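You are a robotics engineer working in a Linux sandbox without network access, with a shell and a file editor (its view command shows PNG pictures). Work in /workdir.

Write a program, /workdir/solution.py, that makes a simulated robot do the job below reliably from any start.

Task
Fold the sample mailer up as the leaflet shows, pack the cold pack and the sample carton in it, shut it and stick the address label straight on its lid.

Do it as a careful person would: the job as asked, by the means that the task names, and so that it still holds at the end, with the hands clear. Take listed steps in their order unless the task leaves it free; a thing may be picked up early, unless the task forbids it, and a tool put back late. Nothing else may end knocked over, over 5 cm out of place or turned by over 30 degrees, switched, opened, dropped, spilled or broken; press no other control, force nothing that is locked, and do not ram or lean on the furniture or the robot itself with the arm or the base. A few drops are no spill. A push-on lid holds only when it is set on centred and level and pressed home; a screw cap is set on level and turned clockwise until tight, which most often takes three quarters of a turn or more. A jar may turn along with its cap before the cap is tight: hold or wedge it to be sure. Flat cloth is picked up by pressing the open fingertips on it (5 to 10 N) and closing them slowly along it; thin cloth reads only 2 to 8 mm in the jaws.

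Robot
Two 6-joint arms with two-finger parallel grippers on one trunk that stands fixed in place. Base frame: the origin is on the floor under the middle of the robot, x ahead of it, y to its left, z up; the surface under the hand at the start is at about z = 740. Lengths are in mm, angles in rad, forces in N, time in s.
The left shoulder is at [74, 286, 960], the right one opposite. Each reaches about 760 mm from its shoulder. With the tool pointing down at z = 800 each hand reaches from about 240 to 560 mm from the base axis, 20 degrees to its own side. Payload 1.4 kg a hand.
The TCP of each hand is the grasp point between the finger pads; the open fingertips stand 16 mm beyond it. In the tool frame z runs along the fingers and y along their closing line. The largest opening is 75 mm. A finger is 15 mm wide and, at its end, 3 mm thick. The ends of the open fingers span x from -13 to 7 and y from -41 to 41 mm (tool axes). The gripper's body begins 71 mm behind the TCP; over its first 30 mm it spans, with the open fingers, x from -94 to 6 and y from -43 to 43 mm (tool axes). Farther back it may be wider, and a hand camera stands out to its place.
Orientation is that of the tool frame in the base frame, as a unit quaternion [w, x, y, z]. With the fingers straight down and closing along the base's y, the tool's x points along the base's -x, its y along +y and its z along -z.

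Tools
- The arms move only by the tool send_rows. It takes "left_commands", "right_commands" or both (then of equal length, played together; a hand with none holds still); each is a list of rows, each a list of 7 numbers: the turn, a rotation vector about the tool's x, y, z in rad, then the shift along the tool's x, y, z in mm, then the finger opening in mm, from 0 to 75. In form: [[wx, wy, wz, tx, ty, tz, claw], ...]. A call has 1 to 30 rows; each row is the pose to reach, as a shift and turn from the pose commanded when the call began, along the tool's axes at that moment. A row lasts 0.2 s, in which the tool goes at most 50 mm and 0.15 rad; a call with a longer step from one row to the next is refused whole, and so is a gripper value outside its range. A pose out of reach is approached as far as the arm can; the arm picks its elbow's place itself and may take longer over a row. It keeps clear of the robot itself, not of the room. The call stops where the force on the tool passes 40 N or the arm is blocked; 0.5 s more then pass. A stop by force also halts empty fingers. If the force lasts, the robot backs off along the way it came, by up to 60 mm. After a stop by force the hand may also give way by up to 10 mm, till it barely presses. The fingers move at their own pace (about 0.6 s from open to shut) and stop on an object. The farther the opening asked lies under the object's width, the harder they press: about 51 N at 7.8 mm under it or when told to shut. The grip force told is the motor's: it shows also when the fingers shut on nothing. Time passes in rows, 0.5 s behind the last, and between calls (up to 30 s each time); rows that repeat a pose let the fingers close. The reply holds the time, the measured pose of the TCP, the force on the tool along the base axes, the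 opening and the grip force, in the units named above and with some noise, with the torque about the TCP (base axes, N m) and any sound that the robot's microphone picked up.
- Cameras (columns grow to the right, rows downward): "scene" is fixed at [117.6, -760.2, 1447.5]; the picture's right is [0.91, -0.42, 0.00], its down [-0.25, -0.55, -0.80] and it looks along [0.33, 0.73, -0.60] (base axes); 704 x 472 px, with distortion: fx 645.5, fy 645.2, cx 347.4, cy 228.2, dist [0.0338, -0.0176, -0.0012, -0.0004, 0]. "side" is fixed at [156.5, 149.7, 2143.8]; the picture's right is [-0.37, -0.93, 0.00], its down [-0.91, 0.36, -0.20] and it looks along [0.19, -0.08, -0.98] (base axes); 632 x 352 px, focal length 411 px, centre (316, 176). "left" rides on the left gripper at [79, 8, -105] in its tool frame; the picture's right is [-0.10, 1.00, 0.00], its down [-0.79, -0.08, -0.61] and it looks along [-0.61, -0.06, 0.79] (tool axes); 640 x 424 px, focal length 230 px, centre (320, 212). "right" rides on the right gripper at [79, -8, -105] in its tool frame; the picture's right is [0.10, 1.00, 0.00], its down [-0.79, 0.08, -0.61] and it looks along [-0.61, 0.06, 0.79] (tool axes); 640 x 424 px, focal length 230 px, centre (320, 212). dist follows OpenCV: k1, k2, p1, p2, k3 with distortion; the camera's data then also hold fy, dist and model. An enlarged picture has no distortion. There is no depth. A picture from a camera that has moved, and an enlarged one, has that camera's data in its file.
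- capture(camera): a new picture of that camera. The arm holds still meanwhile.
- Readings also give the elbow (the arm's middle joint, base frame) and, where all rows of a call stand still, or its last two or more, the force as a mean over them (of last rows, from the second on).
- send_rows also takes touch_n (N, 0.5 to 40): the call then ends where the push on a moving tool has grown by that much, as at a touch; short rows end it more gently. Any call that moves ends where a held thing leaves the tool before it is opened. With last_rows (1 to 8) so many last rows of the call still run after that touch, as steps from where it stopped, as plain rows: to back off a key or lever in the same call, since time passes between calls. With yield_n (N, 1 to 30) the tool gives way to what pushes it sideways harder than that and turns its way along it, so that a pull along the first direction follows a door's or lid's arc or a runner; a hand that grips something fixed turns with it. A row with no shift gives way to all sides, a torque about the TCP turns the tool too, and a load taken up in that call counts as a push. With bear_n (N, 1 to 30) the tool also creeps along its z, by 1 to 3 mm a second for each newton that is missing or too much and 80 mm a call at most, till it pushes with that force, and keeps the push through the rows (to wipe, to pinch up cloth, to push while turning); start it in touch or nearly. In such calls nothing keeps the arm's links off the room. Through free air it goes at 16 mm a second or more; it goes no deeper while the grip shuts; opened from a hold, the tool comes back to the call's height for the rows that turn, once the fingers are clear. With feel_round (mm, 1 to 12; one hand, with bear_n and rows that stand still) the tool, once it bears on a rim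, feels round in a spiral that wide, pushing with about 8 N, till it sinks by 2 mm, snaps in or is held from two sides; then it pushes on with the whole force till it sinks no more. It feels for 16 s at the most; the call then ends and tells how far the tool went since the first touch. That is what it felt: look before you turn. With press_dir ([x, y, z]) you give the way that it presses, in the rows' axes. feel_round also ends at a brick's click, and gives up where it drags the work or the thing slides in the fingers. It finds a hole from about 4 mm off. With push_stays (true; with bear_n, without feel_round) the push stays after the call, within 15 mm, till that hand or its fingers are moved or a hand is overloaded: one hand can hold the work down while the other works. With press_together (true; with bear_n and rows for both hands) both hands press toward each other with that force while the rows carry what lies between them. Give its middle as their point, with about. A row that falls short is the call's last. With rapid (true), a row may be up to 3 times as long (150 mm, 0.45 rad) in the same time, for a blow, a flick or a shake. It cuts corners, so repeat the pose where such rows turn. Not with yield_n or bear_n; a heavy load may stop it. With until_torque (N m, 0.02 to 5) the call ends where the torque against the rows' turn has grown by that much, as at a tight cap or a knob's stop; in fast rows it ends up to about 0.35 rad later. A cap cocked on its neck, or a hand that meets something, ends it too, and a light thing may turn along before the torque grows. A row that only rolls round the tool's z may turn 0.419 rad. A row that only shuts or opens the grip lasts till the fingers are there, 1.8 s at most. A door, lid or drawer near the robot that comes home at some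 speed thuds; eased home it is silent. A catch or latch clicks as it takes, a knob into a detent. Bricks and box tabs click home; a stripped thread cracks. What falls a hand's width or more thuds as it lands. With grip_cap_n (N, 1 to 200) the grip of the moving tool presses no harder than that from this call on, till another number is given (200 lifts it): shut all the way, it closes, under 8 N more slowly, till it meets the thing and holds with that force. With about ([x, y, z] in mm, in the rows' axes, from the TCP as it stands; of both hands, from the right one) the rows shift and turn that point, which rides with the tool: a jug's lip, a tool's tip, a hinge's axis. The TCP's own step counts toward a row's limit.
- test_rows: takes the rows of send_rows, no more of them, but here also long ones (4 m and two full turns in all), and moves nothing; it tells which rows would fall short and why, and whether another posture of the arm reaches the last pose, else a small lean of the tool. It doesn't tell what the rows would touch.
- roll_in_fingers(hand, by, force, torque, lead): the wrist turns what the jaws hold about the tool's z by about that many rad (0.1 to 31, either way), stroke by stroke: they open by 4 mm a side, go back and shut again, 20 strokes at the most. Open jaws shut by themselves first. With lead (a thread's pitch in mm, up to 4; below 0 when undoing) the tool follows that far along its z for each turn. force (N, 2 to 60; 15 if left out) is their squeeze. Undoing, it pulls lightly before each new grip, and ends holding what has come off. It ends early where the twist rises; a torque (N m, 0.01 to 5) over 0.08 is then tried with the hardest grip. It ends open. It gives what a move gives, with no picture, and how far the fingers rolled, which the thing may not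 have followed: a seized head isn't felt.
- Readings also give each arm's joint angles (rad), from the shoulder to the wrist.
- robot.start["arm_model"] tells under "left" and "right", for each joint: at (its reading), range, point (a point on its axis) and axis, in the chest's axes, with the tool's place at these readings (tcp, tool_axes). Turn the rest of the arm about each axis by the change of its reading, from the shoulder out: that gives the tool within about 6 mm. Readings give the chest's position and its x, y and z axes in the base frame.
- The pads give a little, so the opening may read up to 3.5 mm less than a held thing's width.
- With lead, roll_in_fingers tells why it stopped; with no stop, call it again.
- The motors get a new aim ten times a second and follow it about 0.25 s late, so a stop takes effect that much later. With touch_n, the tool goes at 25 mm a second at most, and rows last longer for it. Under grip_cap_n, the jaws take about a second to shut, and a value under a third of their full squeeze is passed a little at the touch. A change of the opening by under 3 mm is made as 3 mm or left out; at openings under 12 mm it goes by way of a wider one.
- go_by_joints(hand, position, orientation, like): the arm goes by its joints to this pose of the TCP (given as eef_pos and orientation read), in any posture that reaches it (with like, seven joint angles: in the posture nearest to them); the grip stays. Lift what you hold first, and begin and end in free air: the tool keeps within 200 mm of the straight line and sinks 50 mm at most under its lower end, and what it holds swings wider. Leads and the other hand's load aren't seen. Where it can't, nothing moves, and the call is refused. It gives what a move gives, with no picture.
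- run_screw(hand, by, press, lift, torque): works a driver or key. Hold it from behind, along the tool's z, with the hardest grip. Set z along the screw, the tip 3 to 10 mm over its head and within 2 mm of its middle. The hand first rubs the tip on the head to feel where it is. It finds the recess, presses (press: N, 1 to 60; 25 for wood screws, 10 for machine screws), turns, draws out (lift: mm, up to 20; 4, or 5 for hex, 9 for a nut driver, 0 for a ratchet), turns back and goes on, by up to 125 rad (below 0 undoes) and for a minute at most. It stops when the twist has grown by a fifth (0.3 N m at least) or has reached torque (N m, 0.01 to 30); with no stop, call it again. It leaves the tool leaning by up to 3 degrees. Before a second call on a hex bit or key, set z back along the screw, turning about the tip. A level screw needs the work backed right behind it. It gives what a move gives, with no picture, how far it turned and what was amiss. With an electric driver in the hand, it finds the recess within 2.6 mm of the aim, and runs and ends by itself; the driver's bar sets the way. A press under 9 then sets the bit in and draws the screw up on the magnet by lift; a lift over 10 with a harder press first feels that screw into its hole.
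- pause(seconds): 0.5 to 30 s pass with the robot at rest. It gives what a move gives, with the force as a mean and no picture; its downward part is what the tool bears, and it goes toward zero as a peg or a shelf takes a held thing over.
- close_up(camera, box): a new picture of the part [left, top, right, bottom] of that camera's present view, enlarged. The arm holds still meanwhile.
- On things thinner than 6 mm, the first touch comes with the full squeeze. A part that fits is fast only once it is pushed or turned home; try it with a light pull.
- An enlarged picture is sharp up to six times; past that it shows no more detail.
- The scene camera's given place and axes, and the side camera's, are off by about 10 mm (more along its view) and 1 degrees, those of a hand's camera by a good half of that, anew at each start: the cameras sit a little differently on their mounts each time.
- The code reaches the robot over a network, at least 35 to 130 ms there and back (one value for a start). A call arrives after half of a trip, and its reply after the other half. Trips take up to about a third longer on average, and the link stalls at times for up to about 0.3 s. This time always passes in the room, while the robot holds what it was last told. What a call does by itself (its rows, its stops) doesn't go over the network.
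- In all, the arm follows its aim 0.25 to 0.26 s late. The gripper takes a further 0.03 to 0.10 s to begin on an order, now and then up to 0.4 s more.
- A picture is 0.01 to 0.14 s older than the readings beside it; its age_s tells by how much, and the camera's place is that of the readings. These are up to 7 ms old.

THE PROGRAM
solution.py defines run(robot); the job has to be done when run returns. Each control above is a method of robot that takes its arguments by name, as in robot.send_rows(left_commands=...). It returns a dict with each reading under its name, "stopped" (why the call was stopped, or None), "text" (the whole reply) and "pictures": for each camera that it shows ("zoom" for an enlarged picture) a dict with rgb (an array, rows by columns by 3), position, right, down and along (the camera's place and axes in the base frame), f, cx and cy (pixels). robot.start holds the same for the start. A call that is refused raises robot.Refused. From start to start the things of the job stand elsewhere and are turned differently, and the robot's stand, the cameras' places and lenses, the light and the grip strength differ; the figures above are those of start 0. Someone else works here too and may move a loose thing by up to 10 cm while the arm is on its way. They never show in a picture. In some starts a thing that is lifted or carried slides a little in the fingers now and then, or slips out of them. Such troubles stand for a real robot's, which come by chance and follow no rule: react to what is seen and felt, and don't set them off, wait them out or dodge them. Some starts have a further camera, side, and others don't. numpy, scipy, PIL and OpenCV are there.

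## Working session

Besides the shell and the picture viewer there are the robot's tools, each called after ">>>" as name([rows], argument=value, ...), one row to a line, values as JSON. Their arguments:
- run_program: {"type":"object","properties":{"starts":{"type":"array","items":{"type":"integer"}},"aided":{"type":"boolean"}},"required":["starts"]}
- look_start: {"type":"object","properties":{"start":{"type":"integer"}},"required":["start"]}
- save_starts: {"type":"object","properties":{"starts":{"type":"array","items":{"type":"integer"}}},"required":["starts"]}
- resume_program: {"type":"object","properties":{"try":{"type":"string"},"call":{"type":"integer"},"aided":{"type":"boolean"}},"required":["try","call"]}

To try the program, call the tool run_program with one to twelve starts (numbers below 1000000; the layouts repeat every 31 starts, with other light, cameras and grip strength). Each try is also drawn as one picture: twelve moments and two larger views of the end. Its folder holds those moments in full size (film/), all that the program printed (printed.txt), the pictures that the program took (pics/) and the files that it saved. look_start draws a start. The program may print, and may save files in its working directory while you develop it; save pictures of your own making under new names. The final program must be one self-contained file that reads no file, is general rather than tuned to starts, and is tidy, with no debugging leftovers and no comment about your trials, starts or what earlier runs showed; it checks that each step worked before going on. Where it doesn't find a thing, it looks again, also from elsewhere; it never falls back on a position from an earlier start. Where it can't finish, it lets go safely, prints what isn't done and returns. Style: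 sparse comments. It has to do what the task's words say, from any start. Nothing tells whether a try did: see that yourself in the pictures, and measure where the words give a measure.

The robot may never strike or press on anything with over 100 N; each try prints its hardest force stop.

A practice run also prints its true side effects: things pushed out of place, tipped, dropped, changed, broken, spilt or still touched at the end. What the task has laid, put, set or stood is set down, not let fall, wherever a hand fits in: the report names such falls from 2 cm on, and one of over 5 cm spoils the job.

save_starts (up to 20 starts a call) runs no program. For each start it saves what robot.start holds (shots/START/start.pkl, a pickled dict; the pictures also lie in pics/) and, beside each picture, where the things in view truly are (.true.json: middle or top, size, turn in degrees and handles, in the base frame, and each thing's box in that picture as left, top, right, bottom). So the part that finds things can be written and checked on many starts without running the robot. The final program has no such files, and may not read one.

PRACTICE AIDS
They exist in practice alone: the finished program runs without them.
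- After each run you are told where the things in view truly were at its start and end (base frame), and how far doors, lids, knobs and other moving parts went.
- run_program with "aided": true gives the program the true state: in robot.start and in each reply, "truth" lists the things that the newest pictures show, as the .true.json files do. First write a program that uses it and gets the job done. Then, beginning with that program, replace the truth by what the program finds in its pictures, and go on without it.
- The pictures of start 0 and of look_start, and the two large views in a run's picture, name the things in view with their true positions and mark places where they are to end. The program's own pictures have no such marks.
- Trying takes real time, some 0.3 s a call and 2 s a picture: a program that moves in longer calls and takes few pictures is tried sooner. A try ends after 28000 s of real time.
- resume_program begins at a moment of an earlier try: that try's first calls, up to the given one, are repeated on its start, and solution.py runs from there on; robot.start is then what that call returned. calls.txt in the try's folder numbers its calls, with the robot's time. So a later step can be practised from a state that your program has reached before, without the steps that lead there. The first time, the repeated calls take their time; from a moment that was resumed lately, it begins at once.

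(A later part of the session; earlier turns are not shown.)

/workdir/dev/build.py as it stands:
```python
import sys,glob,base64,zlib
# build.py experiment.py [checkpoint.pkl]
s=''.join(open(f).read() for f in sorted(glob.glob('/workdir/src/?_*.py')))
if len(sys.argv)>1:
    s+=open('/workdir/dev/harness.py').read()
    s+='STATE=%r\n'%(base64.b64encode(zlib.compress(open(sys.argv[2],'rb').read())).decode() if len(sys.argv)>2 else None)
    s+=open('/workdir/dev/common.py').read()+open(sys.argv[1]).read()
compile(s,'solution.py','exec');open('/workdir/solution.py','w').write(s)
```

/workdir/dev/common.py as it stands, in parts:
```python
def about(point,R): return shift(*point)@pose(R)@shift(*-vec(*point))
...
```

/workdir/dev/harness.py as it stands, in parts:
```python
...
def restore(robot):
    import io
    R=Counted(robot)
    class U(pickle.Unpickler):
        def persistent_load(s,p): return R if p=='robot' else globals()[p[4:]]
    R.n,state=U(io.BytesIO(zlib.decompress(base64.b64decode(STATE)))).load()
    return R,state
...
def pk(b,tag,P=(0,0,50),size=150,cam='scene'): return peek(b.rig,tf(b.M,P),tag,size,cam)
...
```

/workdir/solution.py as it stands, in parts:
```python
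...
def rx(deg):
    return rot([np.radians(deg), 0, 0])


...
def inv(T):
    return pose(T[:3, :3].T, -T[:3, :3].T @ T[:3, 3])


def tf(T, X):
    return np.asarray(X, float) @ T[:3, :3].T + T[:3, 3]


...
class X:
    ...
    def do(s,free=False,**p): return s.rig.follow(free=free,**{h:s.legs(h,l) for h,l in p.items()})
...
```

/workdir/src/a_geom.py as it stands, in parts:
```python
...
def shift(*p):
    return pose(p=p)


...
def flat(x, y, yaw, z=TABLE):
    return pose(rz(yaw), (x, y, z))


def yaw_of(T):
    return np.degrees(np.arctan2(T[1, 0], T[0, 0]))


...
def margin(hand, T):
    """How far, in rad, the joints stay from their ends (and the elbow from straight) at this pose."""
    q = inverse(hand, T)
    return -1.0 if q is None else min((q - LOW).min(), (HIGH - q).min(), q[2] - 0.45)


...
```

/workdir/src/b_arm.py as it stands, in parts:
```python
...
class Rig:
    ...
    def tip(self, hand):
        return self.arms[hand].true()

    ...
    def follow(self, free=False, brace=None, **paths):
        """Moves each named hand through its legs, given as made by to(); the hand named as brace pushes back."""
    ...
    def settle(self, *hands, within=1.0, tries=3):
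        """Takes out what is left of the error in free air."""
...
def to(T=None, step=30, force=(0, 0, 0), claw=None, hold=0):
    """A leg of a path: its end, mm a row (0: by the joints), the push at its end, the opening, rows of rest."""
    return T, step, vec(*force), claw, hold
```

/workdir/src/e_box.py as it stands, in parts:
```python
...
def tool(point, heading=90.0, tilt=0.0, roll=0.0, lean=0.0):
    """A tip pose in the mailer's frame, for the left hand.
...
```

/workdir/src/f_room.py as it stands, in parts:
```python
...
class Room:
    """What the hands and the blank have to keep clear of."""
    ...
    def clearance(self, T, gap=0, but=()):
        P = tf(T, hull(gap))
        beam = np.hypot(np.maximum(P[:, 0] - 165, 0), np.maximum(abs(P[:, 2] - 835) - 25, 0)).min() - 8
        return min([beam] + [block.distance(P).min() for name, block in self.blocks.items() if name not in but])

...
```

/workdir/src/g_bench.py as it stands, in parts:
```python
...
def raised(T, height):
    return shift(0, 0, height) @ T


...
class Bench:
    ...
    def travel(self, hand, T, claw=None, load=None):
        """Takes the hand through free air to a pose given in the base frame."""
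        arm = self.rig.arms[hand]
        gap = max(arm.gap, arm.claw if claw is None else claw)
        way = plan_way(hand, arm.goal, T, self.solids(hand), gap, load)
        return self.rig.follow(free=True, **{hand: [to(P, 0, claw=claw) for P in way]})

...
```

```bash
cd /workdir; for f in e9 e21 e30 e33 e35 e36 e37 e39; do echo "#### $f"; cat dev/$f.py; done; cat dev/t_items.py dev/mont.py dev/dry.py
```

```text
#### e9
def run(robot):
    robot,(rig,sv)=restore(robot);M=sv.blank()
    room=Room();room.edge=vec(0,228);room.blocks['feeder']=Block(flat(534,-265,-54),(58,70),78);goal=flat(385,20,-90)
    last=None
    for k in range(6):
        if np.linalg.norm((M-goal)[:2,3])<10 and abs(wrap(yaw_of(M)+90))<3.5: break
        for st in plan_strokes(room,M,goal):
            h,P=stroke_poses(room,M,*st)
            if h: break
        if last and last!=h: rig.follow(free=True,**{last:[to(park(last),0)]})
        last=h;rig.follow(free=True,**{h:[to(P[0],0,claw=0),to(raised(P[1],14),20),to(P[1],5)]})
        legs=[to(force=(0,0,-3.5))]+[to(B,9,1.6*unit((B-A)[:3,3])-(0,0,3.5)) for A,B in zip(P[1:],P[2:])]
        E=M@flat(*st[2][-1,:2],np.degrees(st[2][-1,2]),0);back=shift(*(8*E[:3,:2]@st[1]))@P[-1]
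        rig.follow(**{h:legs+[to(hold=0,force=legs[-1][2]),to(back,8),to(raised(back,60),20),to(overlook(room,h,tf(E,(0,30,0))),0,claw=60,hold=2)]})
        v=rig.look(h);M=levelled(v.pose@find_blank(v,E)[0]) if not globals().get('DRY') else E
        print(h,st[0],'want',E[:2,3],yaw_of(E),'got',M[:2,3],yaw_of(M));tell(robot)
    sv.moved(M)
    for h in(last,'right' if last=='left' else 'left'):
        sv.tour(h,2);rig.follow(free=True,**{h:[to(park(h),0,claw=0)]})
    print(sv.solve(),sv.places);N=sv.blank()
    rig.follow(free=True,left=[to(N@tool((-200,60,130),30,10,60),0)],right=[to(N@for_hand('right',tool((-60,-35,110),25,45,-90)),0)])
    checkpoint('placed',robot,(rig,sv))
    x=X(rig,sv.blank());H=tool((-45,-35,CARD),25,45,-90)
    x.do(right=[to(raised(H,15),20),to(H,4),to(H,force=(0,0,-14),hold=1)]);x.w('right','hold')
    def walk(panel,px,py,heading,roll,end,push=7,h='left'):
        a=lambda k:{panel:k};d=rz(heading)[:,0]
        P=lambda k,out=0,up=0:tool(spot(panel,a(k),px-out*d[0],py-out*d[1],0)+vec(0,0,up),heading,5,roll)
        F=lambda k:push*frame(panel,a(k))[:3,:3]@d
        x.do(free=True,**{h:[to(P(0,14,90),0,claw=0),to(P(0,14,15),20),to(P(0,14,-1.5),5)]})
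        x.do(**{h:[to(P(0,2,-1.5),4),to(P(0,2,-1.5),force=F(0)+vec(0,0,-1),hold=1)]+[to(P(k,2),3,F(k)) for k in range(10,end+1,10)]});x.w(h,'walk')
        x.do(**{h:[to(),to(P(end,20),10),to(P(end/2,25),20)]})
    walk('left back ear',-140.4,88,0,90,50);x.peek('ear')
    checkpoint('ear',robot,(rig,sv))
    S=lambda th,px,z,e:tool(spot('back',{'back':th},px,98,z),0,90-e,90)
    x.do(free=True,left=[to(S(0,-170,40,34),0),to(S(0,-160,0,34),8)])
    x.do(left=[to(S(0,-92,0,34),8),to(S(10,-90,0,33),3),to(S(20,-86,-2,30),3)]);x.w('left');x.peek('shovel',(-80,80,20),100)
    x.do(left=[to(S(25,-68,-4,28),5)]+[to(S(k,-68,-3,25),6) for k in range(35,121,10)]);x.w('left');x.w('right');x.peek('bw115')
    x.do(right=[to(),to(raised(backed(H,20),10),10),to(tool((-170,-30,50),50,35,-70),25),to(tool((-220,-20,120),70,20,-40),30)])
    x.do(left=[to(S(k,-68,-3,e),6) for k,e in((125,26),(135,28),(145,30),(155,33),(165,36),(175,38))]+[to(force=(0,0,-3),hold=2)]);x.w('left');x.peek('bw175')
    x.do(left=[to(S(k,-68,-3,e),10) for k,e in((160,35),(140,30),(120,26),(100,25),(80,25),(60,25))]+[to(S(60,-170,-3,25),20),to(raised(S(60,-200,-3,25),80),30,hold=3)]);x.peek('free')
    checkpoint('bw',robot,(rig,sv))
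#### e21
def hinged(y,k): return shift(0,y,0)@pose(rx(k))@shift(0,-y,0)
def hold(b,hand,H,force):
    g=b.goal(hand)
    if g[2,3]<30: b.do(**{hand:b.ease(hand)+[to(raised(g,25),12)]})
    b.do(free=True,**{hand:[to(raised(H,45),0,claw=0)]});b.do(**{hand:b.press(H,force)})
def lift_ear(b,hand,wall,end=36):
    ear='left %s ear'%wall;y=84*(1 if wall=='back' else -1)
    P=lambda k,out=0,up=0:raised(tool(spot(ear,{ear:k},-140.4-out,y,0),0,8,90),up)
    F=lambda k:6*frame(ear,{ear:k})[:3,0];D=-2.5*UP
    b.do(free=True,**{hand:[to(P(0,16,90),0,claw=0),to(P(0,16,15),20),to(P(0,16,-1),5),to(force=D)]})
    b.do(brace=other(hand),**{hand:[to(P(0,2,-1),4,D+(2.5,0,0)),to(force=D+(4.5,0,0)),to(force=F(0)+D/2,hold=1),to(force=F(0))]+[to(P(k,2),3,F(k)) for k in np.linspace(9,end,4)]})
    wh(b,hand,'walk '+ang(b.rig,*NAMES))
    b.do(brace=other(hand),**{hand:[to(P(end,8),8),to(P(end,22),10),to(P(end/2,28),20)]});print('  rest',ang(b.rig,*NAMES))
def run(robot):
    robot,(rig,sv)=restore(robot)
    b=Bench(rig,sv.blank());anchor(b);NAMES[:]=['FW','BW','LBE']
    hold(b,'right',tool((-40,80,CARD),15,38,0),18)
    lift_ear(b,'left','back');relocate(b)
    ear='left back ear';G=frame(ear,{ear:32})@tool((-99,92,CARD/2),-5,90,90)
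    n=G[:3,1]*np.sign(G[2,1]);wide=shift(*(12*n))@G
    b.do(free=True,left=[to(shift(-62,0,25)@wide,0,claw=34),to(shift(-58,0,0)@wide,10),to(wide,8)])
    b.do(left=[to(G,4,claw=0,hold=3)]);wh(b,'left','shut '+ang(rig,*NAMES))
    hold(b,'right',tool((-20,-88,CARD),30,32,-30),12);wh(b,'right')
    checkpoint('pinch',robot,(rig,b))
    W=lambda k:(hinged(-59,k)@G,rx(k),(0,0,(b.moment('front',k)+40*np.cos(np.radians(k)))/151))
    b.sweep('left',[[W(10),W(20),W(30)],[W(40),W(50),W(60)],[W(70),W(78)]],step=12);pk(b,'lift',(0,0,80),220);wh(b,'right')
    b.bent('front',78)
    b.do(left=[to(hinged(-59,k)@G,15) for k in(68,58,48,38)])
    b.do(right=b.ease('right')+[to(hinged(-59,-15)@backed(b.goal('right'),20),8),to(raised(backed(b.goal('right'),60),30),20)]);pk(b,'off',(0,0,80),220)
    b.do(left=[to(hinged(-59,k)@G,12) for k in(28,18,8,0)]);wh(b,'left');relocate(b,'down')
    checkpoint('fw',robot,(rig,b))
#### e30
def run(robot):
    robot,(rig,b)=restore(robot);b.angles['back']=83
    take_front(b,'left');centre(b,'left',flat(385,90,-90));b.angles['front']=90
    NAMES[:]=['BW','RBE']
    fold_ear(b,'right','back',160);relocate(b,'be');NAMES[:]=['BW','RFE']
    fold_ear(b,'right','front',160);relocate(b,'fe')
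    b.angles['back']=min(b.angles['back'],74);right_back(b,'right');relocate(b,'righted');print(ang(rig,'BW'))
    checkpoint('ears',robot,(rig,b));NAMES[:]=['FW','BW','RFE','RBE']
    P=lambda z,y=8:tool((-85,y,z),0,0,90,26)
    b.do(free=True,right=[to(backed(P(20),110),0,claw=44),to(backed(P(20),50),15),to(P(20),6,hold=1)]);wh(b,'right',ang(rig,*NAMES));pk(b,'over',(60,0,50),110)
    b.do(options={'grip_cap_n':12},right=[to(claw=0,hold=8)]);wh(b,'right',ang(rig,*NAMES))
    for z,f in((15,6),(10,12),(7,16)):
        b.do(right=[to(P(z),3,(0,0,-f),hold=2)]);wh(b,'right',ang(rig,*NAMES))
    b.do(options={'grip_cap_n':200},right=[to(force=(0,0,-10),hold=5)]);wh(b,'right',ang(rig,*NAMES))
    b.do(left=[to(),to(claw=30,hold=3),to(backed(b.goal('left'),70),12)]);wh(b,'right',ang(rig,*NAMES));pk(b,'held',(60,0,50),110);relocate(b,'held')
    checkpoint('both',robot,(rig,b))
#### e33
def run(robot):
    robot,(rig,b)=restore(robot)
    roll_side(b,'left');checkpoint('left',robot,(rig,b))
    let_go(b,'right',24,110);relocate(b,'swapped');checkpoint('swap',robot,(rig,b))
    roll_side(b,'right');let_go(b,'right');b.do(right=[to(tool((-200,-30,150),0,10,60,10),30)]);let_go(b,'left');relocate(b,'free')
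    press_top(b,'left');press_top(b,'right');relocate(b,'pressed');pk(b,'box');checkpoint('box',robot,(rig,b))
#### e35
def item_truth(b,name):
    t=truth_now(b.rig,[name]).get(name) or b.rig.robot.truth[name];return b.off@flat(*t['centre'][:2],t['yaw']),t
def pack(b,name,x):
    rig=b.rig;room=Room()
    I,t=item_truth(b,name) if not globals().get('DRY') else ({'cold pack':flat(543,429,109),'sample carton':flat(361,412,177)}[name],None)
    G=max((I@flat(0,0,f,0)@tool((3,0,3),0,29) for f in(0,180)),key=lambda T:room.ease('left',[T,raised(T,90)],75))
    b.travel('left',raised(G,50),75);rig.follow(free=True,left=[to(raised(G,25),15),to(G,8,hold=1)]);rig.settle('left')
    if rig.reply['stopped']: raise Trouble('stop')
    rig.follow(left=[to(claw=0,hold=7)],options={'grip_cap_n':8});wh(b,'left','gripped %.1f'%rig.reply['left_gripper_force']);w=rig.arms['left'].gap
    P=lambda z,y=2:tool((x,y+3,z),90,29)
    rig.follow(free=True,left=[to(raised(G,20),8),to(raised(G,50),15)]);load=tf(inv(G)@I,[(x,y,z) for x in(-50,0,50) for y in(-27,27) for z in(0,19)]);b.travel('left',b.M@P(90,-2),load=load);wh(b,'left','over');tipcam(rig,'left','held',130) if not globals().get('DRY') else 0
    b.do(free=True,left=[to(P(65,0),10),to(P(30),10)]);rig.settle('left');wh(b,'left','in')
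    b.do(left=[to(P(6),4),to(force=(0,0,-3)),to(P(6,7),3,(0,0,-2),hold=1),to()]);wh(b,'left','down')
    b.do(left=[to(claw=w+6,hold=3)]);wh(b,'left','open')
    b.do(left=[to(P(40,4),8),to(P(100,-10),20)]);wh(b,'left','out')
    if not globals().get('DRY'):
        relocate(b,name);I,t=item_truth(b,name);D=inv(b.M)@I;print(name,D[:2,3],yaw_of(D),t['centre'][2],t['tilt'])
def run(robot):
    robot,(rig,b)=restore(robot)
    b.angles.update({'front':90,'back':90,**{h+' '+k:90 for h in HANDS for k in('front ear','back ear','outer','top','inner')}})
    pack(b,'cold pack',30);pack(b,'sample carton',-33)
    b.do(left=[to(tool((0,-10,130),90,25),20,claw=75)]);keep(rig.look('left'),'packed')
    b.travel('left',b.M@tool((-200,-30,150),0,10,60,10));checkpoint('packed',robot,(rig,b))
#### e36
def run(robot):
    robot,(rig,b)=restore(robot);NAMES[:]=['LID','TK','LW','RW']
    hold_lid(b,'right');wh(b,'right');relocate(b,'held')
    r=fold_flap(b,'left','tuck');r();b.angles['tuck']=87;relocate(b,'tuck')
    r=fold_flap(b,'left','left wing');b.angles['left wing']=170
    let_go(b,'right',40,95);relocate(b,'swap')
    r2=fold_flap(b,'right','left wing');r2();r();b.angles['left wing']=b.angles['right wing']=87;relocate(b,'done')
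    checkpoint('flaps',robot,(rig,b))
    shut_lid(b,'left');checkpoint('shut',robot,(rig,b))
#### e37
def run(robot):
    robot,(rig,b)=restore(robot)
    shut_lid(b,'left')
    checkpoint('shut',robot,(rig,b))
#### e39
def lab(b,tag):
    if globals().get('DRY'): return
    t=b.rig.robot.last.get('address label');print(tag,t and {k:t[k] for k in t if k not in('name','box')},'gap',b.rig.arms['right'].gap,b.rig.reply['right_gripper_force'])
def run(robot):
    robot,(rig,b)=restore(robot)
    b.room=Room();b.room.blocks['feeder']=Block(flat(534,-265,-54),(60,59),76)
    L=b.off@flat(485,-301,-54,816)
    b.travel('left',park('left'))
    G=shift(0,-8,0)@pose(rx(-42))@tool((0,0,0),118,90,-90);P=L@G
    b.travel('right',backed(P,50),40);rig.follow(free=True,right=[to(P,8,hold=1)]);rig.settle('right',within=.6)
    peek(rig,L[:3,3],'open',50);tipcam(rig,'right','open',60);lab(b,'open')
    rig.follow(right=[to(claw=20,hold=1),to(claw=0,hold=4)]);peek(rig,L[:3,3],'shut',50);tipcam(rig,'right','shut',60);lab(b,'shut')
    rig.follow(right=[to(L@shift(0,-3,8)@G,3),to(L@shift(0,-10,25)@G,5),to(L@shift(0,-20,50)@G,8,hold=2)]);peek(rig,L[:3,3]+(0,0,30),'up',70);tipcam(rig,'right','up',60);lab(b,'up');print(inv(L)@rig.tip('right'))
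    checkpoint('label',robot,(rig,b,G))
import sys;sys.path.insert(0,'/workdir/dev')
from opt import *
import json
def truth(s):
    out={}
    for f in glob.glob(f'/workdir/shots/{s}/pics/*.true.json'):
        t=json.load(open(f))
        for x in (t if isinstance(t,list) else t['things']): out[x['name']]=x
    return out
if __name__=='__main__':
  room=Room()
  for s in range(31):
    t=truth(s);L=f'{s:2d} M'+str(t['sample mailer']['centre'][:2])+' %4.0f'%t['sample mailer']['yaw']
    for n in('cold pack','sample carton'):
        if n not in t: L+=' | ?';continue
        c=vec(*t[n]['centre']);y=t[n]['yaw'];d=c[:2]-shoulder('left')[:2];off=wrap(y-np.degrees(np.arctan2(d[1],d[0])),180)
        best=max((min(room.ease('left',[tool((*c[:2],742+z),y+f,tl) for z in(0,90)],75),1)-abs(tl-20)/1000,tl) for f in(0,180) for tl in(20,30,40))
        L+=f" | {c[:2]} {t[n]['size']} r{np.linalg.norm(d):.0f} off{off:4.0f} {best[0]:5.2f} t{best[1]}"
    if 'address label' in t: L+=f" | {t['address label']['centre']} {t['address label']['yaw']}"
    print(L.replace('.0','').replace('. ',' ').replace('.]',']'))
import sys,cv2,numpy as np
# mont.py out cols scale gamma files...
out,cols,sc,g=sys.argv[1],int(sys.argv[2]),float(sys.argv[3]),float(sys.argv[4])
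ims=[]
for f in sys.argv[5:]:
    im=cv2.imread(f); im=(255*(im/255.)**g).astype(np.uint8)
    im=cv2.resize(im,None,fx=sc,fy=sc,interpolation=cv2.INTER_AREA if sc<1 else cv2.INTER_CUBIC)
    cv2.putText(im,f.split('/')[-1][:-4],(4,14),0,0.5,(0,255,255),1);ims.append(im)
H=max(i.shape[0] for i in ims);W=max(i.shape[1] for i in ims)
rows=(len(ims)+cols-1)//cols
M=np.zeros((H*rows,W*cols,3),np.uint8)
for k,i in enumerate(ims): M[k//cols*H:k//cols*H+i.shape[0],k%cols*W:k%cols*W+i.shape[1]]=i
cv2.imwrite(out,M)
"""Plays solution.py against a kinematic stand-in: reach, joint ends, table, beam, other hand (true and commanded poses)."""
import sys,os,pickle,numpy as np
os.makedirs('/workdir/tmp/dry',exist_ok=True);os.chdir('/workdir/tmp/dry')
G={'__name__':'sol'};exec(compile(open('/workdir/solution.py').read(),'solution.py','exec'),G);globals().update({k:v for k,v in G.items() if not k.startswith('__')})
st=pickle.load(open(f'/workdir/shots/{sys.argv[1] if len(sys.argv)>1 else 16}/start.pkl','rb'))
say=print
class Fake:
    Refused=RuntimeError;start=st;n=0
    def __getattr__(s,k):
        def f(**a):
            r=dict(st);r['pictures']={k:st['pictures']['scene'] for k in('scene','side','zoom')}|{h:st['pictures'][h] for h in HANDS} if k in('capture','close_up') else {}
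            r['text']='';return r
        return f
rows=[0];AIM={}
lead0=Arm.lead
def lead(s,T,f):
    c=lead0(s,T,f);AIM[c.tobytes()]=s.aim.copy();return c
BALL=np.array([v for v in np.vstack([np.eye(3),-np.eye(3),[(a,b,c) for a in(-1,1) for b in(-1,1) for c in(-1,1)]])]);BALL=BALL/np.linalg.norm(BALL,axis=1)[:,None]
def cloud(h,q,claw):
    H=hull(claw);pts=links(h,q)[1]
    return np.vstack([tf(forward(h,q),H[H[:,2]<-45])]+[p+38*BALL for p in(pts[3],pts[4],.7*pts[3]+.3*pts[2])])
def send(s,commands,**o):
    n=max(len(c) for c in commands.values());rows[0]+=n;worst={}
    for i in range(n):
        P={};C={}
        for h,arm in s.arms.items():
            if h in commands: arm.command,arm.claw=commands[h][min(i,len(commands[h])-1)];arm.gap=arm.claw;arm.q=AIM.get(arm.command.tobytes(),arm.command)
            P[h]=cloud(h,arm.q,arm.claw);C[h]=cloud(h,arm.command,arm.claw)
            if h in commands:
                beam=lambda P:np.hypot(np.maximum(P[:,0]-165,0),np.maximum(abs(P[:,2]-835)-25,0)).min()
                for k,v,lim in(('margin',min(margin(h,forward(h,arm.q)),margin(h,forward(h,arm.command))+.05),.1),('table',P[h][:,2].min()-TABLE,-8),('beam',min(beam(P[h]),beam(C[h])),BEAMLIM)):
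                    if v<min(lim,worst.get(h[0]+k,(99,))[0]): worst[h[0]+k]=(round(v,2),i)
        for k,Q in(('hands',P),('cmdhands',C)):
            v=np.linalg.norm(Q['left'][::2,None]-Q['right'][None,::2],axis=2).min()
            if v<min(35,worst.get(k,(99,))[0]): worst[k]=(round(v),i)
    if worst:
        f=sys._getframe();L=[]
        while f: L+=[f'{f.f_code.co_name}:{f.f_lineno}'] if f.f_code.co_filename=='solution.py' and f.f_code.co_name not in('follow','do','sweep') else [];f=f.f_back
        say('WARN',L[:2],n,{k:(float(a),b) for k,(a,b) in worst.items()})
    return True
BEAMLIM=float(os.environ.get('BEAM',15))
Arm.lead=lead;Arm.band=lambda s,q:np.zeros(6);Rig.send=send;Rig.settle=lambda *a,**k:None;Arm.learn=lambda *a:None
Survey.add=lambda *a:True;Survey.solve=lambda *a:0
for k in('peek','tell','st','tipcam','where','keep','checkpoint','print','trace','wh','pk'): G[k]=lambda *a,**k:None
G['ang']=lambda *a:'XX=80';G['DRY']=True
G['run'](Fake());say('dry run done; rows',rows[0])
```

```bash
cd /workdir; tail -n 22 runs/066*/printed.txt | cut -c1-400; ls runs/066*; cat > dev/e40.py <<'E'
def lab(b,tag):
    if globals().get('DRY'): return
    t=b.rig.robot.last.get('address label');print(tag,t and {k:t[k] for k in t if k not in('name','box','size')},t and tf(inv(b.M)@b.off,t['centre']),'gap',b.rig.arms['right'].gap,b.rig.reply['right_gripper_force'],'tip',tf(inv(b.M),b.rig.tip('right')[:3,3]))
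def run(robot):
    robot,(rig,b,G)=restore(robot)
    H=shift(0,-13,0)@tool((0,0,0),118,90,-90)
    P=lambda el,z=0,gap=0:b.M@shift(15,0,65.5+z)@about((0,22,0),rx(-el))@shift(0,0,gap/2)@H
    def see(t): pk(b,t,(15,0,70),60);lab(b,t)
    b.travel('right',P(38,40));rig.follow(free=True,right=[to(P(38,10),8,hold=1)]);rig.settle('right');see('above')
    rig.follow(right=[to(P(38,0),2),to(force=(0,0,-2),hold=2)]);see('touch')
    rig.follow(right=[to(P(30,0),2,(0,0,-2),hold=2)]);see('lower')
    rig.follow(right=[to(P(30,0,16),3,claw=16,hold=3)]);see('open')
    rig.follow(right=[to(shift(0,0,-10)@P(30,0,16),2,hold=1)]);see('down')
    rig.follow(right=[to(shift(-25,0,-10)@P(30,0,16),3,hold=1)]);see('back')
E
python3 dev/build.py dev/e40.py runs/066*/ck_label.pkl && python3 dev/dry.py
```

```text
open  FW=89 BW=91 LO=90 LT=90 LI=90 RO=90 RT=94 RI=86 LID=91 LW=103 RW=93 TK=88
open  FW=89 BW=91 LO=90 LT=90 LI=90 RO=90 RT=94 RI=86 LID=91 LW=103 RW=93 TK=88
open {'centre': [485.0, -301.0, 816.0], 'size': [90.0, 44.0, 0.0], 'yaw': -54.0, 'tilt': 0, 'foot_top_z': [815.0, 816.0]} gap 40.2 0.1
shut  FW=89 BW=91 LO=90 LT=90 LI=90 RO=90 RT=94 RI=86 LID=91 LW=103 RW=93 TK=88
shut  FW=89 BW=91 LO=90 LT=90 LI=90 RO=90 RT=94 RI=86 LID=91 LW=103 RW=93 TK=88
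shut {'centre': [488.0, -298.0, 822.0], 'size': [90.0, 44.0, 0.0], 'yaw': -54.0, 'tilt': 3, 'foot_top_z': [821.0, 824.0]} gap 9.0 54.8
up  FW=89 BW=91 LO=90 LT=90 LI=90 RO=90 RT=94 RI=86 LID=91 LW=103 RW=93 TK=88
up  FW=89 BW=91 LO=90 LT=90 LI=90 RO=90 RT=94 RI=86 LID=91 LW=103 RW=93 TK=88
up {'centre': [473.0, -309.0, 860.0], 'size': [90.0, 44.0, 0.0], 'yaw': -54.0, 'tilt': 42, 'foot_top_z': [843.0, 877.0]} gap 0.0 52.1
[[ -0.9  -0.   -0.5   0.7]
 [ -0.4   0.7   0.7 -28.2]
 [  0.3   0.7  -0.6  52.7]
 [  0.    0.    0.    1. ]]
CK label 427 18s
calls.txt
ck_label.pkl
film
film.png
pics
printed.txt
solution.py
v00_open.jpg
v01_open.jpg
v02_shut.jpg
v03_shut.jpg
v04_up.jpg
v05_up.jpg
WARN ['travel:991', 'run:1313'] 18 {'rmargin': (-0.02, 17)}
WARN ['run:1313'] 5 {'rmargin': (-0.02, 0)}
WARN ['run:1314'] 8 {'rmargin': (-0.02, 0)}
WARN ['run:1315'] 7 {'rmargin': (0.0, 0)}
WARN ['run:1316'] 6 {'rmargin': (0.06, 0)}
WARN ['run:1317'] 6 {'rmargin': (0.07, 5)}
WARN ['run:1318'] 10 {'rmargin': (0.03, 8)}
dry run done; rows 60
```

```bash
cd /workdir; cat dev/opt.py | head -20; cat > dev/t_lay.py <<'E'
import sys;sys.path.insert(0,'/workdir/dev')
from opt import *
room=Room()
for M in (flat(392,91,-89),flat(392,0,-90),flat(440,90,-90),flat(392,91,-60),flat(392,91,-120)):
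  print('box',M[:2,3],yaw_of(M))
  for head in (90,105,120,135,150,165,180):
    L=f'{head:4d} '
    for el in (5,10,15,20,25,30,35,40,45):
        H=shift(0,-13,0)@tool((0,0,0),head,90,-90)
        P=M@shift(15,0,65.5)@about((0,22,0),rx(-el))@H
        L+=' %5.2f/%3.0f'%(margin('right',P),min(99,room.clearance(P,10)))
    print(L)
E
sed -i 's/^room=Room()/def about(point,R): return shift(*point)@pose(R)@shift(*-vec(*point))\nroom=Room()/' dev/t_lay.py; python3 dev/t_lay.py
```

```text
import glob,itertools,numpy as np
exec(''.join(open(f).read() for f in sorted(glob.glob('/workdir/src/?_*.py'))))
np.set_printoptions(precision=1,suppress=True,linewidth=200)
BALL=np.vstack([np.eye(3),-np.eye(3),[(a,b,c) for a in(-1,1) for b in(-1,1) for c in(-1,1)]]);BALL=BALL/np.linalg.norm(BALL,axis=1)[:,None]
PLACES=((380,0),(405,0),(380,80),(405,80))
def cloud(h,q,claw,depth=45):
    H=hull(claw);pts=links(h,q)[1]
    return np.vstack([tf(forward(h,q),H[H[:,2]<-depth])]+[p+38*BALL for p in(pts[3],pts[4],.7*pts[3]+.3*pts[2])])
def poly_dist(Q,poly):
    A=poly;B=np.roll(poly,-1,0);d=B-A;t=np.clip(((Q[:,None]-A)*d).sum(-1)/(d*d).sum(-1),0,1)
    dist=np.linalg.norm(Q[:,None]-A-t[...,None]*d,axis=-1).min(1)
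    cr=((A[:,1]>Q[:,None,1])!=(B[:,1]>Q[:,None,1]))&(Q[:,None,0]<d[:,0]*(Q[:,None,1]-A[:,1])/(d[:,1]+1e-12)+A[:,0])
    return np.where(cr.sum(1)%2,0,dist)
def dense(gap):
    P=[(x,s*(gap/2+t),-d) for d in range(0,88,6) for s in(-1,1) for t in(0,3+.2*d) for x in np.linspace(7,-13-.75*max(0,d-25),2+d//12)]
    P+=[(x,y,z) for x in np.linspace(-94,6,11) for y in np.linspace(-48,48,9) for z in(-87,-102,-117) if z==-87 or abs(y)==48 or x in(-94,6)]
    H=hull(gap);return np.vstack([P,H[H[:,2]<-118],H[-8:]])
def panels(T,angles,gap=0,skip=(),depth=25):
    H=dense(gap);P=tf(T,H[H[:,2]<-depth]);out={}
    for p in PANELS:
box [392.  91.] -89.0
  90   0.08/ -8  0.12/ -8 -0.02/ -8 -0.13/ -5 -0.21/ 15 -0.27/ 35 -0.31/ 56 -0.34/ 77 -0.35/ 95
 105  -0.17/ -8  0.02/ -8  0.19/ -7  0.10/  0  0.03/ 14 -0.03/ 35 -0.08/ 57 -0.12/ 77 -0.16/ 96
 120  -0.28/ 15 -0.15/ 17 -0.00/ 20  0.15/ 24  0.15/ 34  0.09/ 47  0.04/ 62 -0.00/ 79 -0.04/ 97
 135  -0.30/ 42 -0.20/ 42 -0.09/ 44  0.03/ 48  0.15/ 54  0.15/ 65  0.11/ 79  0.06/ 95  0.02/ 99
 150  -0.23/ 56 -0.16/ 56 -0.08/ 58  0.00/ 61  0.09/ 66  0.17/ 74  0.12/ 86  0.07/ 99  0.02/ 99
 165  -0.12/ 80 -0.07/ 80 -0.03/ 81  0.02/ 84  0.07/ 88  0.12/ 93  0.06/ 99 -0.00/ 99 -0.06/ 99
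 180   0.01/ 99  0.01/ 99  0.01/ 99  0.01/ 99  0.01/ 99 -0.04/ 99 -0.12/ 99 -0.21/ 99 -0.30/ 99
box [392.   0.] -90.0
  90  -0.29/ -8 -0.02/ -8  0.08/ -8 -0.01/ -5 -0.09/ 15 -0.14/ 34 -0.18/ 55 -0.20/ 76 -0.22/ 95
 105  -0.51/ -8 -0.33/ -8 -0.13/ -8  0.08/ -2  0.12/ 13  0.07/ 34  0.03/ 56 -0.01/ 75 -0.03/ 95
 120  -0.60/ 12 -0.46/ 15 -0.30/ 18 -0.13/ 22  0.05/ 31  0.18/ 44  0.14/ 59  0.11/ 76  0.08/ 95
 135  -0.55/ 41 -0.44/ 42 -0.32/ 44 -0.18/ 47 -0.04/ 53  0.11/ 64  0.20/ 78  0.17/ 94  0.14/ 99
 150  -0.42/ 55 -0.33/ 55 -0.24/ 56 -0.14/ 60 -0.04/ 64  0.07/ 73  0.18/ 85  0.18/ 98  0.15/ 99
 165  -0.26/ 78 -0.20/ 78 -0.15/ 79 -0.08/ 82 -0.02/ 86  0.04/ 91  0.11/ 99  0.11/ 99  0.06/ 99
 180  -0.13/ 99 -0.13/ 99 -0.13/ 99 -0.13/ 99 -0.14/ 99 -0.14/ 99 -0.14/ 99 -0.21/ 99 -0.30/ 99
box [440.  90.] -90.0
  90   0.12/ 23  0.19/ 22  0.07/ 24 -0.03/ 28 -0.11/ 41 -0.17/ 61 -0.21/ 83 -0.25/ 99 -0.27/ 99
 105  -0.08/ 35  0.10/ 36  0.22/ 39  0.15/ 44  0.08/ 54  0.02/ 69 -0.02/ 87 -0.06/ 99 -0.10/ 99
 120  -0.16/ 60 -0.03/ 63  0.11/ 66  0.23/ 70  0.18/ 77  0.13/ 89  0.08/ 99  0.04/ 99  0.00/ 99
 135  -0.16/ 89 -0.06/ 90  0.04/ 92  0.16/ 95  0.22/ 99  0.18/ 99  0.13/ 99  0.09/ 99  0.05/ 99
 150  -0.09/ 99 -0.01/ 99  0.06/ 99  0.14/ 99  0.23/ 99  0.18/ 99  0.13/ 99  0.09/ 99  0.04/ 99
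 165   0.03/ 99  0.07/ 99  0.12/ 99  0.17/ 99  0.19/ 99  0.13/ 99  0.07/ 99  0.01/ 99 -0.04/ 99
 180   0.16/ 99  0.16/ 99  0.16/ 99  0.14/ 99  0.05/ 99 -0.04/ 99 -0.12/ 99 -0.21/ 99 -0.30/ 99
box [392.  91.] -59.99999999999999
  90  -0.25/ 21 -0.08/ 24  0.11/ 28  0.31/ 34  0.33/ 50  0.31/ 62  0.29/ 71  0.28/ 82  0.26/ 95
 105  -0.25/ 51 -0.10/ 51  0.07/ 52  0.25/ 55  0.40/ 60  0.39/ 69  0.38/ 80  0.37/ 94  0.36/ 99
 120  -0.17/ 64 -0.03/ 64  0.13/ 66  0.29/ 69  0.45/ 74  0.44/ 84  0.44/ 96  0.43/ 99  0.43/ 99
 135  -0.03/ 87  0.10/ 88  0.24/ 89  0.39/ 92  0.49/ 97  0.49/ 99  0.49/ 99  0.49/ 99  0.49/ 99
 150   0.14/ 99  0.27/ 99  0.40/ 99  0.44/ 99  0.44/ 99  0.44/ 99  0.45/ 99  0.45/ 99  0.45/ 99
 165   0.16/ 99  0.16/ 99  0.17/ 99  0.17/ 99  0.17/ 99  0.17/ 99  0.18/ 99  0.18/ 99  0.19/ 99
 180  -1.00/ 99 -1.00/ 99 -1.00/ 99 -1.00/ 99 -1.00/ 99 -1.00/ 99 -1.00/ 99 -1.00/ 99 -1.00/ 99
box [392.  91.] -119.99999999999999
  90  -1.00/ -8 -0.28/ -8 -0.39/ -8 -0.55/ -5 -0.67/ 14 -0.76/ 33 -0.84/ 50 -0.90/ 54 -0.96/ 61
 105  -0.54/ -8 -0.77/ -8 -0.86/ -8 -0.89/ -8 -0.91/  0 -0.92/ 20 -0.92/ 39 -0.92/ 55 -0.92/ 62
 120   0.09/ -8  0.04/ -8 -0.13/ -8 -0.27/ -8 -0.38/ -5 -0.47/  7 -0.54/ 22 -0.59/ 39 -0.64/ 55
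 135  -0.19/ -8 -0.06/ -8  0.07/ -8 -0.00/ -8 -0.10/ -8 -0.20/ -6 -0.28/  6 -0.36/ 20 -0.43/ 35
 150  -0.32/  6 -0.25/  7 -0.18/  9 -0.11/ 10 -0.03/ 12 -0.06/ 15 -0.15/ 19 -0.23/ 26 -0.31/ 30
 165  -0.36/ 36 -0.33/ 35 -0.29/ 36 -0.26/ 39 -0.23/ 42 -0.19/ 47 -0.16/ 51 -0.18/ 53 -0.26/ 55
 180  -0.31/ 50 -0.31/ 48 -0.31/ 49 -0.31/ 50 -0.31/ 53 -0.32/ 56 -0.32/ 60 -0.32/ 66 -0.32/ 74
```

```bash
cd /workdir; sed -i 's/P(38,/P(27,/g; s/P(30,/P(22,/g' dev/e40.py; python3 dev/build.py dev/e40.py runs/066*/ck_label.pkl && python3 dev/dry.py
```

```text
WARN ['travel:991', 'run:1313'] 20 {'rmargin': (0.09, 19)}
WARN ['run:1313'] 5 {'rmargin': (0.09, 0)}
WARN ['run:1314'] 8 {'rmargin': (0.09, 0)}
WARN ['run:1318'] 10 {'rbeam': (8.59, 8)}
dry run done; rows 60
```

>>> resume_program(try="066", call=427, aided=true)

```text
refused: try: one of 055_start16, 056_start16, 057_start16, 058_start16, 059_start16, 060_start16, 061_start16, 062_start16, 063_start16, 064_start16, 065_start16, 066_start16
```

>>> resume_program(try="066_start16", call=427, aided=true)

```text
start 16: the program ran to its end; ended at 672 s after 16 calls; force stops 0; side effects: parcel label is still touched; parcel right roll is still touched; picture: runs/067_start16/film.png
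truly, at the start (base frame, mm): sample mailer middle [441.0, 112.0, 741.0], turned -89.0 degrees; cold pack middle [543.0, 429.0, 749.0], turned 109.0 degrees; sample mailer inside top [445.0, 112.0, 743.0], turned -89.0 degrees; sample carton middle [361.0, 412.0, 749.0], turned 177.0 degrees; address label middle [485.0, -301.0, 816.0], turned -54.0 degrees; sample mailer right front ear middle [355.0, -1.0, 741.0], turned to -0.0 degrees (shut 90.0, open 0.0); sample mailer left front ear middle [349.0, 221.0, 741.0], turned to -0.0 degrees (shut 90.0, open 0.0); sample mailer left inner wall middle [437.0, 301.0, 741.0], turned to 0.0 degrees (shut 90.0, open 0.0); sample mailer left wall top middle [437.0, 267.0, 741.0], turned to 0.0 degrees (shut 90.0, open 0.0); sample mailer left outer wall middle [438.0, 232.0, 741.0], turned to -0.0 degrees (shut 90.0, open 0.0); sample mailer front wall middle [351.0, 110.0, 741.0], turned to 0.0 degrees (shut 90.0, open 0.0); sample mailer right wall top middle [445.0, -43.0, 741.0], turned to 0.0 degrees (shut 90.0, open 0.0); sample mailer right outer wall middle [444.0, -8.0, 741.0], turned to -0.0 degrees (shut 90.0, open 0.0); sample mailer right inner wall middle [446.0, -77.0, 741.0], turned to 0.0 degrees (shut 90.0, open 0.0); sample mailer left back ear middle [528.0, 225.0, 741.0], turned to 0.0 degrees (shut 90.0, open 0.0); sample mailer right back ear middle [533.0, 3.0, 741.0], turned to 0.0 degrees (shut 90.0, open 0.0)
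truly, at the end (base frame, mm): sample mailer middle [392.0, 91.0, 741.0], turned -89.0 degrees; address label middle [377.0, 72.0, 813.0], turned -92.0 degrees; sample mailer lid middle [393.0, 91.0, 802.0], turned to 91.0 degrees (shut 90.0, open 0.0); sample mailer tuck flap middle [336.0, 90.0, 772.0], turned to 88.6 degrees (shut 90.0, open 0.0); sample mailer front wall middle [333.0, 90.0, 773.0], turned to 89.3 degrees (shut 90.0, open 0.0); sample mailer right wall top middle [394.0, 6.0, 804.0], turned to 93.6 degrees (shut 90.0, open 0.0); sample mailer right lid wing middle [394.0, 15.0, 779.0], turned to 93.2 degrees (shut 90.0, open 0.0); sample mailer right inner wall middle [394.0, 10.0, 773.0], turned to 85.7 degrees (shut 90.0, open 0.0); sample mailer right outer wall middle [394.0, 3.0, 773.0], turned to 89.6 degrees (shut 90.0, open 0.0); sample mailer right back ear middle [426.0, 7.0, 771.0], turned to 89.5 degrees (shut 90.0, open 0.0); sample mailer back wall middle [451.0, 92.0, 773.0], turned to 91.1 degrees (shut 90.0, open 0.0); sample mailer left lid wing middle [391.0, 163.0, 780.0], turned to 103.2 degrees (shut 90.0, open 0.0); sample mailer left wall top middle [390.0, 176.0, 805.0], turned to 89.6 degrees (shut 90.0, open 0.0); sample mailer left inner wall middle [390.0, 173.0, 774.0], turned to 89.7 degrees (shut 90.0, open 0.0); sample mailer left outer wall middle [390.0, 180.0, 773.0], turned to 89.6 degrees (shut 90.0, open 0.0); label feeder middle [536.0, -262.0, 777.0], turned -54.0 degrees
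truly, parts that move: sample mailer right front ear turns from 90 (shut) to 0 (open) degrees: -0 at the start, -0 to -0 on the way, -0 at the end; sample mailer left front ear turns from 90 (shut) to 0 (open) degrees: -0 at the start, -0 to -0 on the way, -0 at the end; sample mailer left inner wall turns from 90 (shut) to 0 (open) degrees: 0 at the start, 0 to 89.7 on the way, 89.7 at the end; sample mailer left wall top turns from 90 (shut) to 0 (open) degrees: 0 at the start, 0 to 89.6 on the way, 89.6 at the end; sample mailer left outer wall turns from 90 (shut) to 0 (open) degrees: -0 at the start, -0 to 89.6 on the way, 89.6 at the end; sample mailer front wall turns from 90 (shut) to 0 (open) degrees: 0 at the start, 0 to 89.3 on the way, 89.3 at the end; sample mailer right wall top turns from 90 (shut) to 0 (open) degrees: 0 at the start, 0 to 93.7 on the way, 93.6 at the end; sample mailer right outer wall turns from 90 (shut) to 0 (open) degrees: -0 at the start, -0 to 89.6 on the way, 89.6 at the end
above ([392.0, 91.0, 741.0], -89.0, 0) FW=89 BW=91 RBE=90 LO=90 LT=90 LI=90 RO=90 RT=94 RI=86 LID=91 LW=103 RW=93 TK=88
above {'centre': [395.0, 76.0, 831.0], 'yaw': -91.0, 'tilt': 27, 'foot_top_z': [820.0, 842.0]} [15.2  2.6 91. ] gap 0.0 52.9 tip [12.8 -6.9 97.2]
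touch ([392.0, 91.0, 741.0], -89.0, 0) FW=89 BW=91 RBE=90 LO=90 LT=90 LI=90 RO=90 RT=94 RI=86 LID=91 LW=103 RW=93 TK=88
touch {'centre': [396.0, 75.0, 815.0], 'yaw': -91.0, 'tilt': 27, 'foot_top_z': [805.0, 826.0]} [16.2  3.6 75. ] gap 0.0 52.5 tip [14.2 -6.6 79.6]
lower ([392.0, 91.0, 741.0], -89.0, 0) FW=89 BW=91 RBE=90 LO=90 LT=90 LI=90 RO=90 RT=94 RI=86 LID=91 LW=103 RW=93 TK=89
lower {'centre': [395.0, 74.0, 814.0], 'yaw': -91.0, 'tilt': 21, 'foot_top_z': [805.0, 823.0]} [17.2  2.6 74. ] gap 0.0 52.3 tip [14.7 -9.2 76.2]
open ([392.0, 91.0, 741.0], -89.0, 0) FW=89 BW=91 RBE=90 LO=90 LT=90 LI=90 RO=90 RT=94 RI=86 LID=91 LW=103 RW=93 TK=89
open {'centre': [391.0, 74.0, 813.0], 'yaw': -90.0, 'tilt': 18, 'foot_top_z': [805.0, 821.0]} [17.1 -1.4 73. ] gap 16.0 0.0 tip [ 15.  -10.   81.3]
down ([392.0, 91.0, 741.0], -89.0, 0) FW=89 BW=91 RBE=90 LO=90 LT=90 LI=90 RO=90 RT=94 RI=86 LID=91 LW=103 RW=93 TK=89
down {'centre': [394.0, 81.0, 813.0], 'yaw': -90.0, 'tilt': 18, 'foot_top_z': [805.0, 821.0]} [10.2  1.8 73. ] gap 16.0 0.0 tip [ 9.3 -6.  83. ]
back ([392.0, 91.0, 741.0], -89.0, 0) FW=89 BW=91 RBE=90 LO=90 LT=90 LI=90 RO=90 RT=94 RI=86 LID=91 LW=103 RW=93 TK=89
back {'centre': [377.0, 72.0, 813.0], 'yaw': -92.0, 'tilt': 19, 'foot_top_z': [806.0, 821.0]} [ 18.8 -15.4  73. ] gap 16.0 0.0 tip [ 16.5 -24.2  82.7]
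```

```bash
cd /workdir; python3 dev/mont.py tmp/m.png 3 0.62 0.8 runs/067*/v0*.jpg
```

```text
(no output)
```

View /workdir/tmp/m.png

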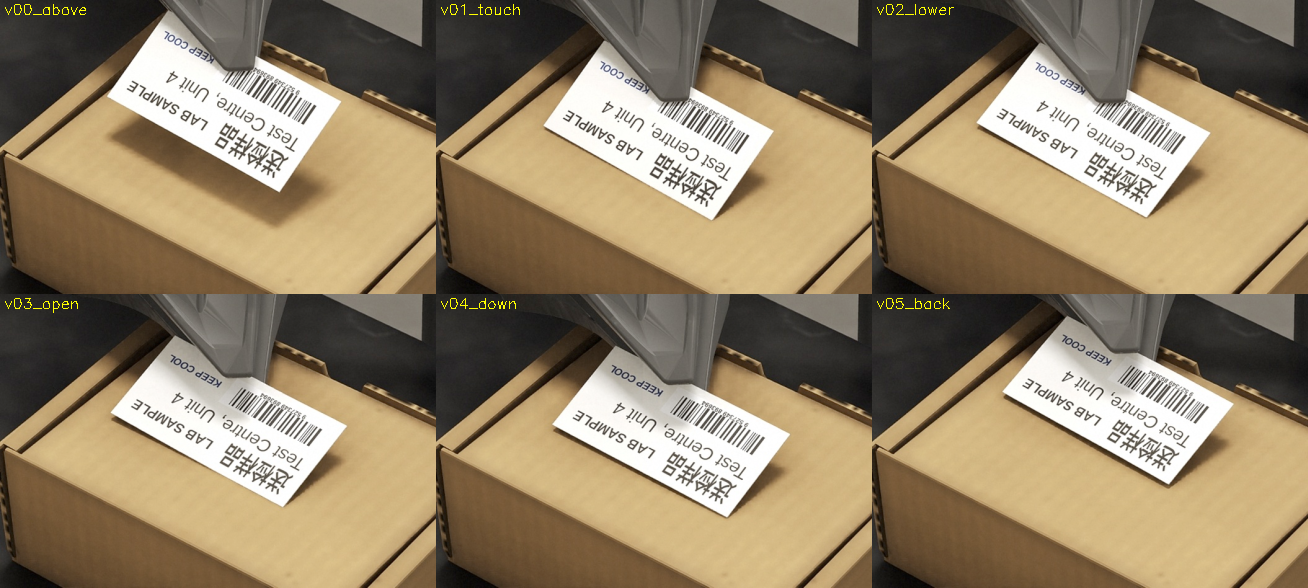

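```bash
cd /workdir; cat > dev/e40.py <<'E'
def lab(b,tag):
    if globals().get('DRY'): return
    t=b.rig.robot.last.get('address label');print(tag,t and {k:t[k] for k in t if k not in('name','box','size','centre')},t and tf(inv(b.M)@b.off,t['centre']),'gap',b.rig.arms['right'].gap,'tip',tf(inv(b.M),b.rig.tip('right')[:3,3]),tf(inv(b.M),b.rig.tip('left')[:3,3]),b.rig.reply.get('heard'))
def run(robot):
    robot,(rig,b,G)=restore(robot)
    H=shift(0,-13,0)@tool((0,0,0),118,90,-90)
    P=lambda el,z=0,gap=0:b.M@shift(15,0,65.5+z)@about((0,22,0),rx(-el))@shift(0,0,gap/2)@H
    def see(t): pk(b,t,(15,0,70),60);lab(b,t)
    b.travel('right',P(27,30));rig.follow(free=True,right=[to(P(27,10),8,hold=1)]);rig.settle('right')
    rig.follow(right=[to(P(27,0),2),to(force=(0,0,-1),hold=2)])
    rig.follow(right=[to(P(27,0,10),3,claw=10,hold=3)]);see('open')
    rig.follow(right=[to(P(27,8,10),2,hold=2)]);see('up')
    rig.follow(right=[to(P(27,0,10),2,hold=2)])
    T=tool((0,14,69),-20,35,90)
    b.travel('left',b.M@raised(T,40),0);b.do(free=True,left=[to(raised(T,8),8)]);rig.settle('left');see('over')
    b.do(left=[to(T,2),to(force=(0,0,-3),hold=2)]);see('pin')
    rig.follow(right=[to(shift(-20,0,0)@P(27,0,10),3,hold=2)]);see('back')
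    rig.follow(right=[to(shift(-30,0,50)@P(27,0,10),8,hold=2)])
    b.do(left=[to(force=(0,0,-8),hold=2)]);see('press')
    b.do(left=[to(),to(raised(T,50),8)]);see('off')
E
python3 dev/build.py dev/e40.py runs/066*/ck_label.pkl && python3 dev/dry.py
```

```text
WARN ['travel:991', 'run:1313'] 21 {'rmargin': (0.09, 20)}
WARN ['run:1313'] 4 {'rmargin': (0.09, 0)}
WARN ['run:1314'] 8 {'rmargin': (0.09, 0)}
WARN ['run:1315'] 5 {'rmargin': (0.09, 0)}
WARN ['run:1316'] 6 {'rmargin': (0.1, 5)}
WARN ['run:1317'] 6 {'rmargin': (0.1, 5)}
WARN ['run:1321'] 9 {'rmargin': (0.07, 5)}
WARN ['run:1322'] 9 {'rmargin': (0.06, 8)}
dry run done; rows 103
```

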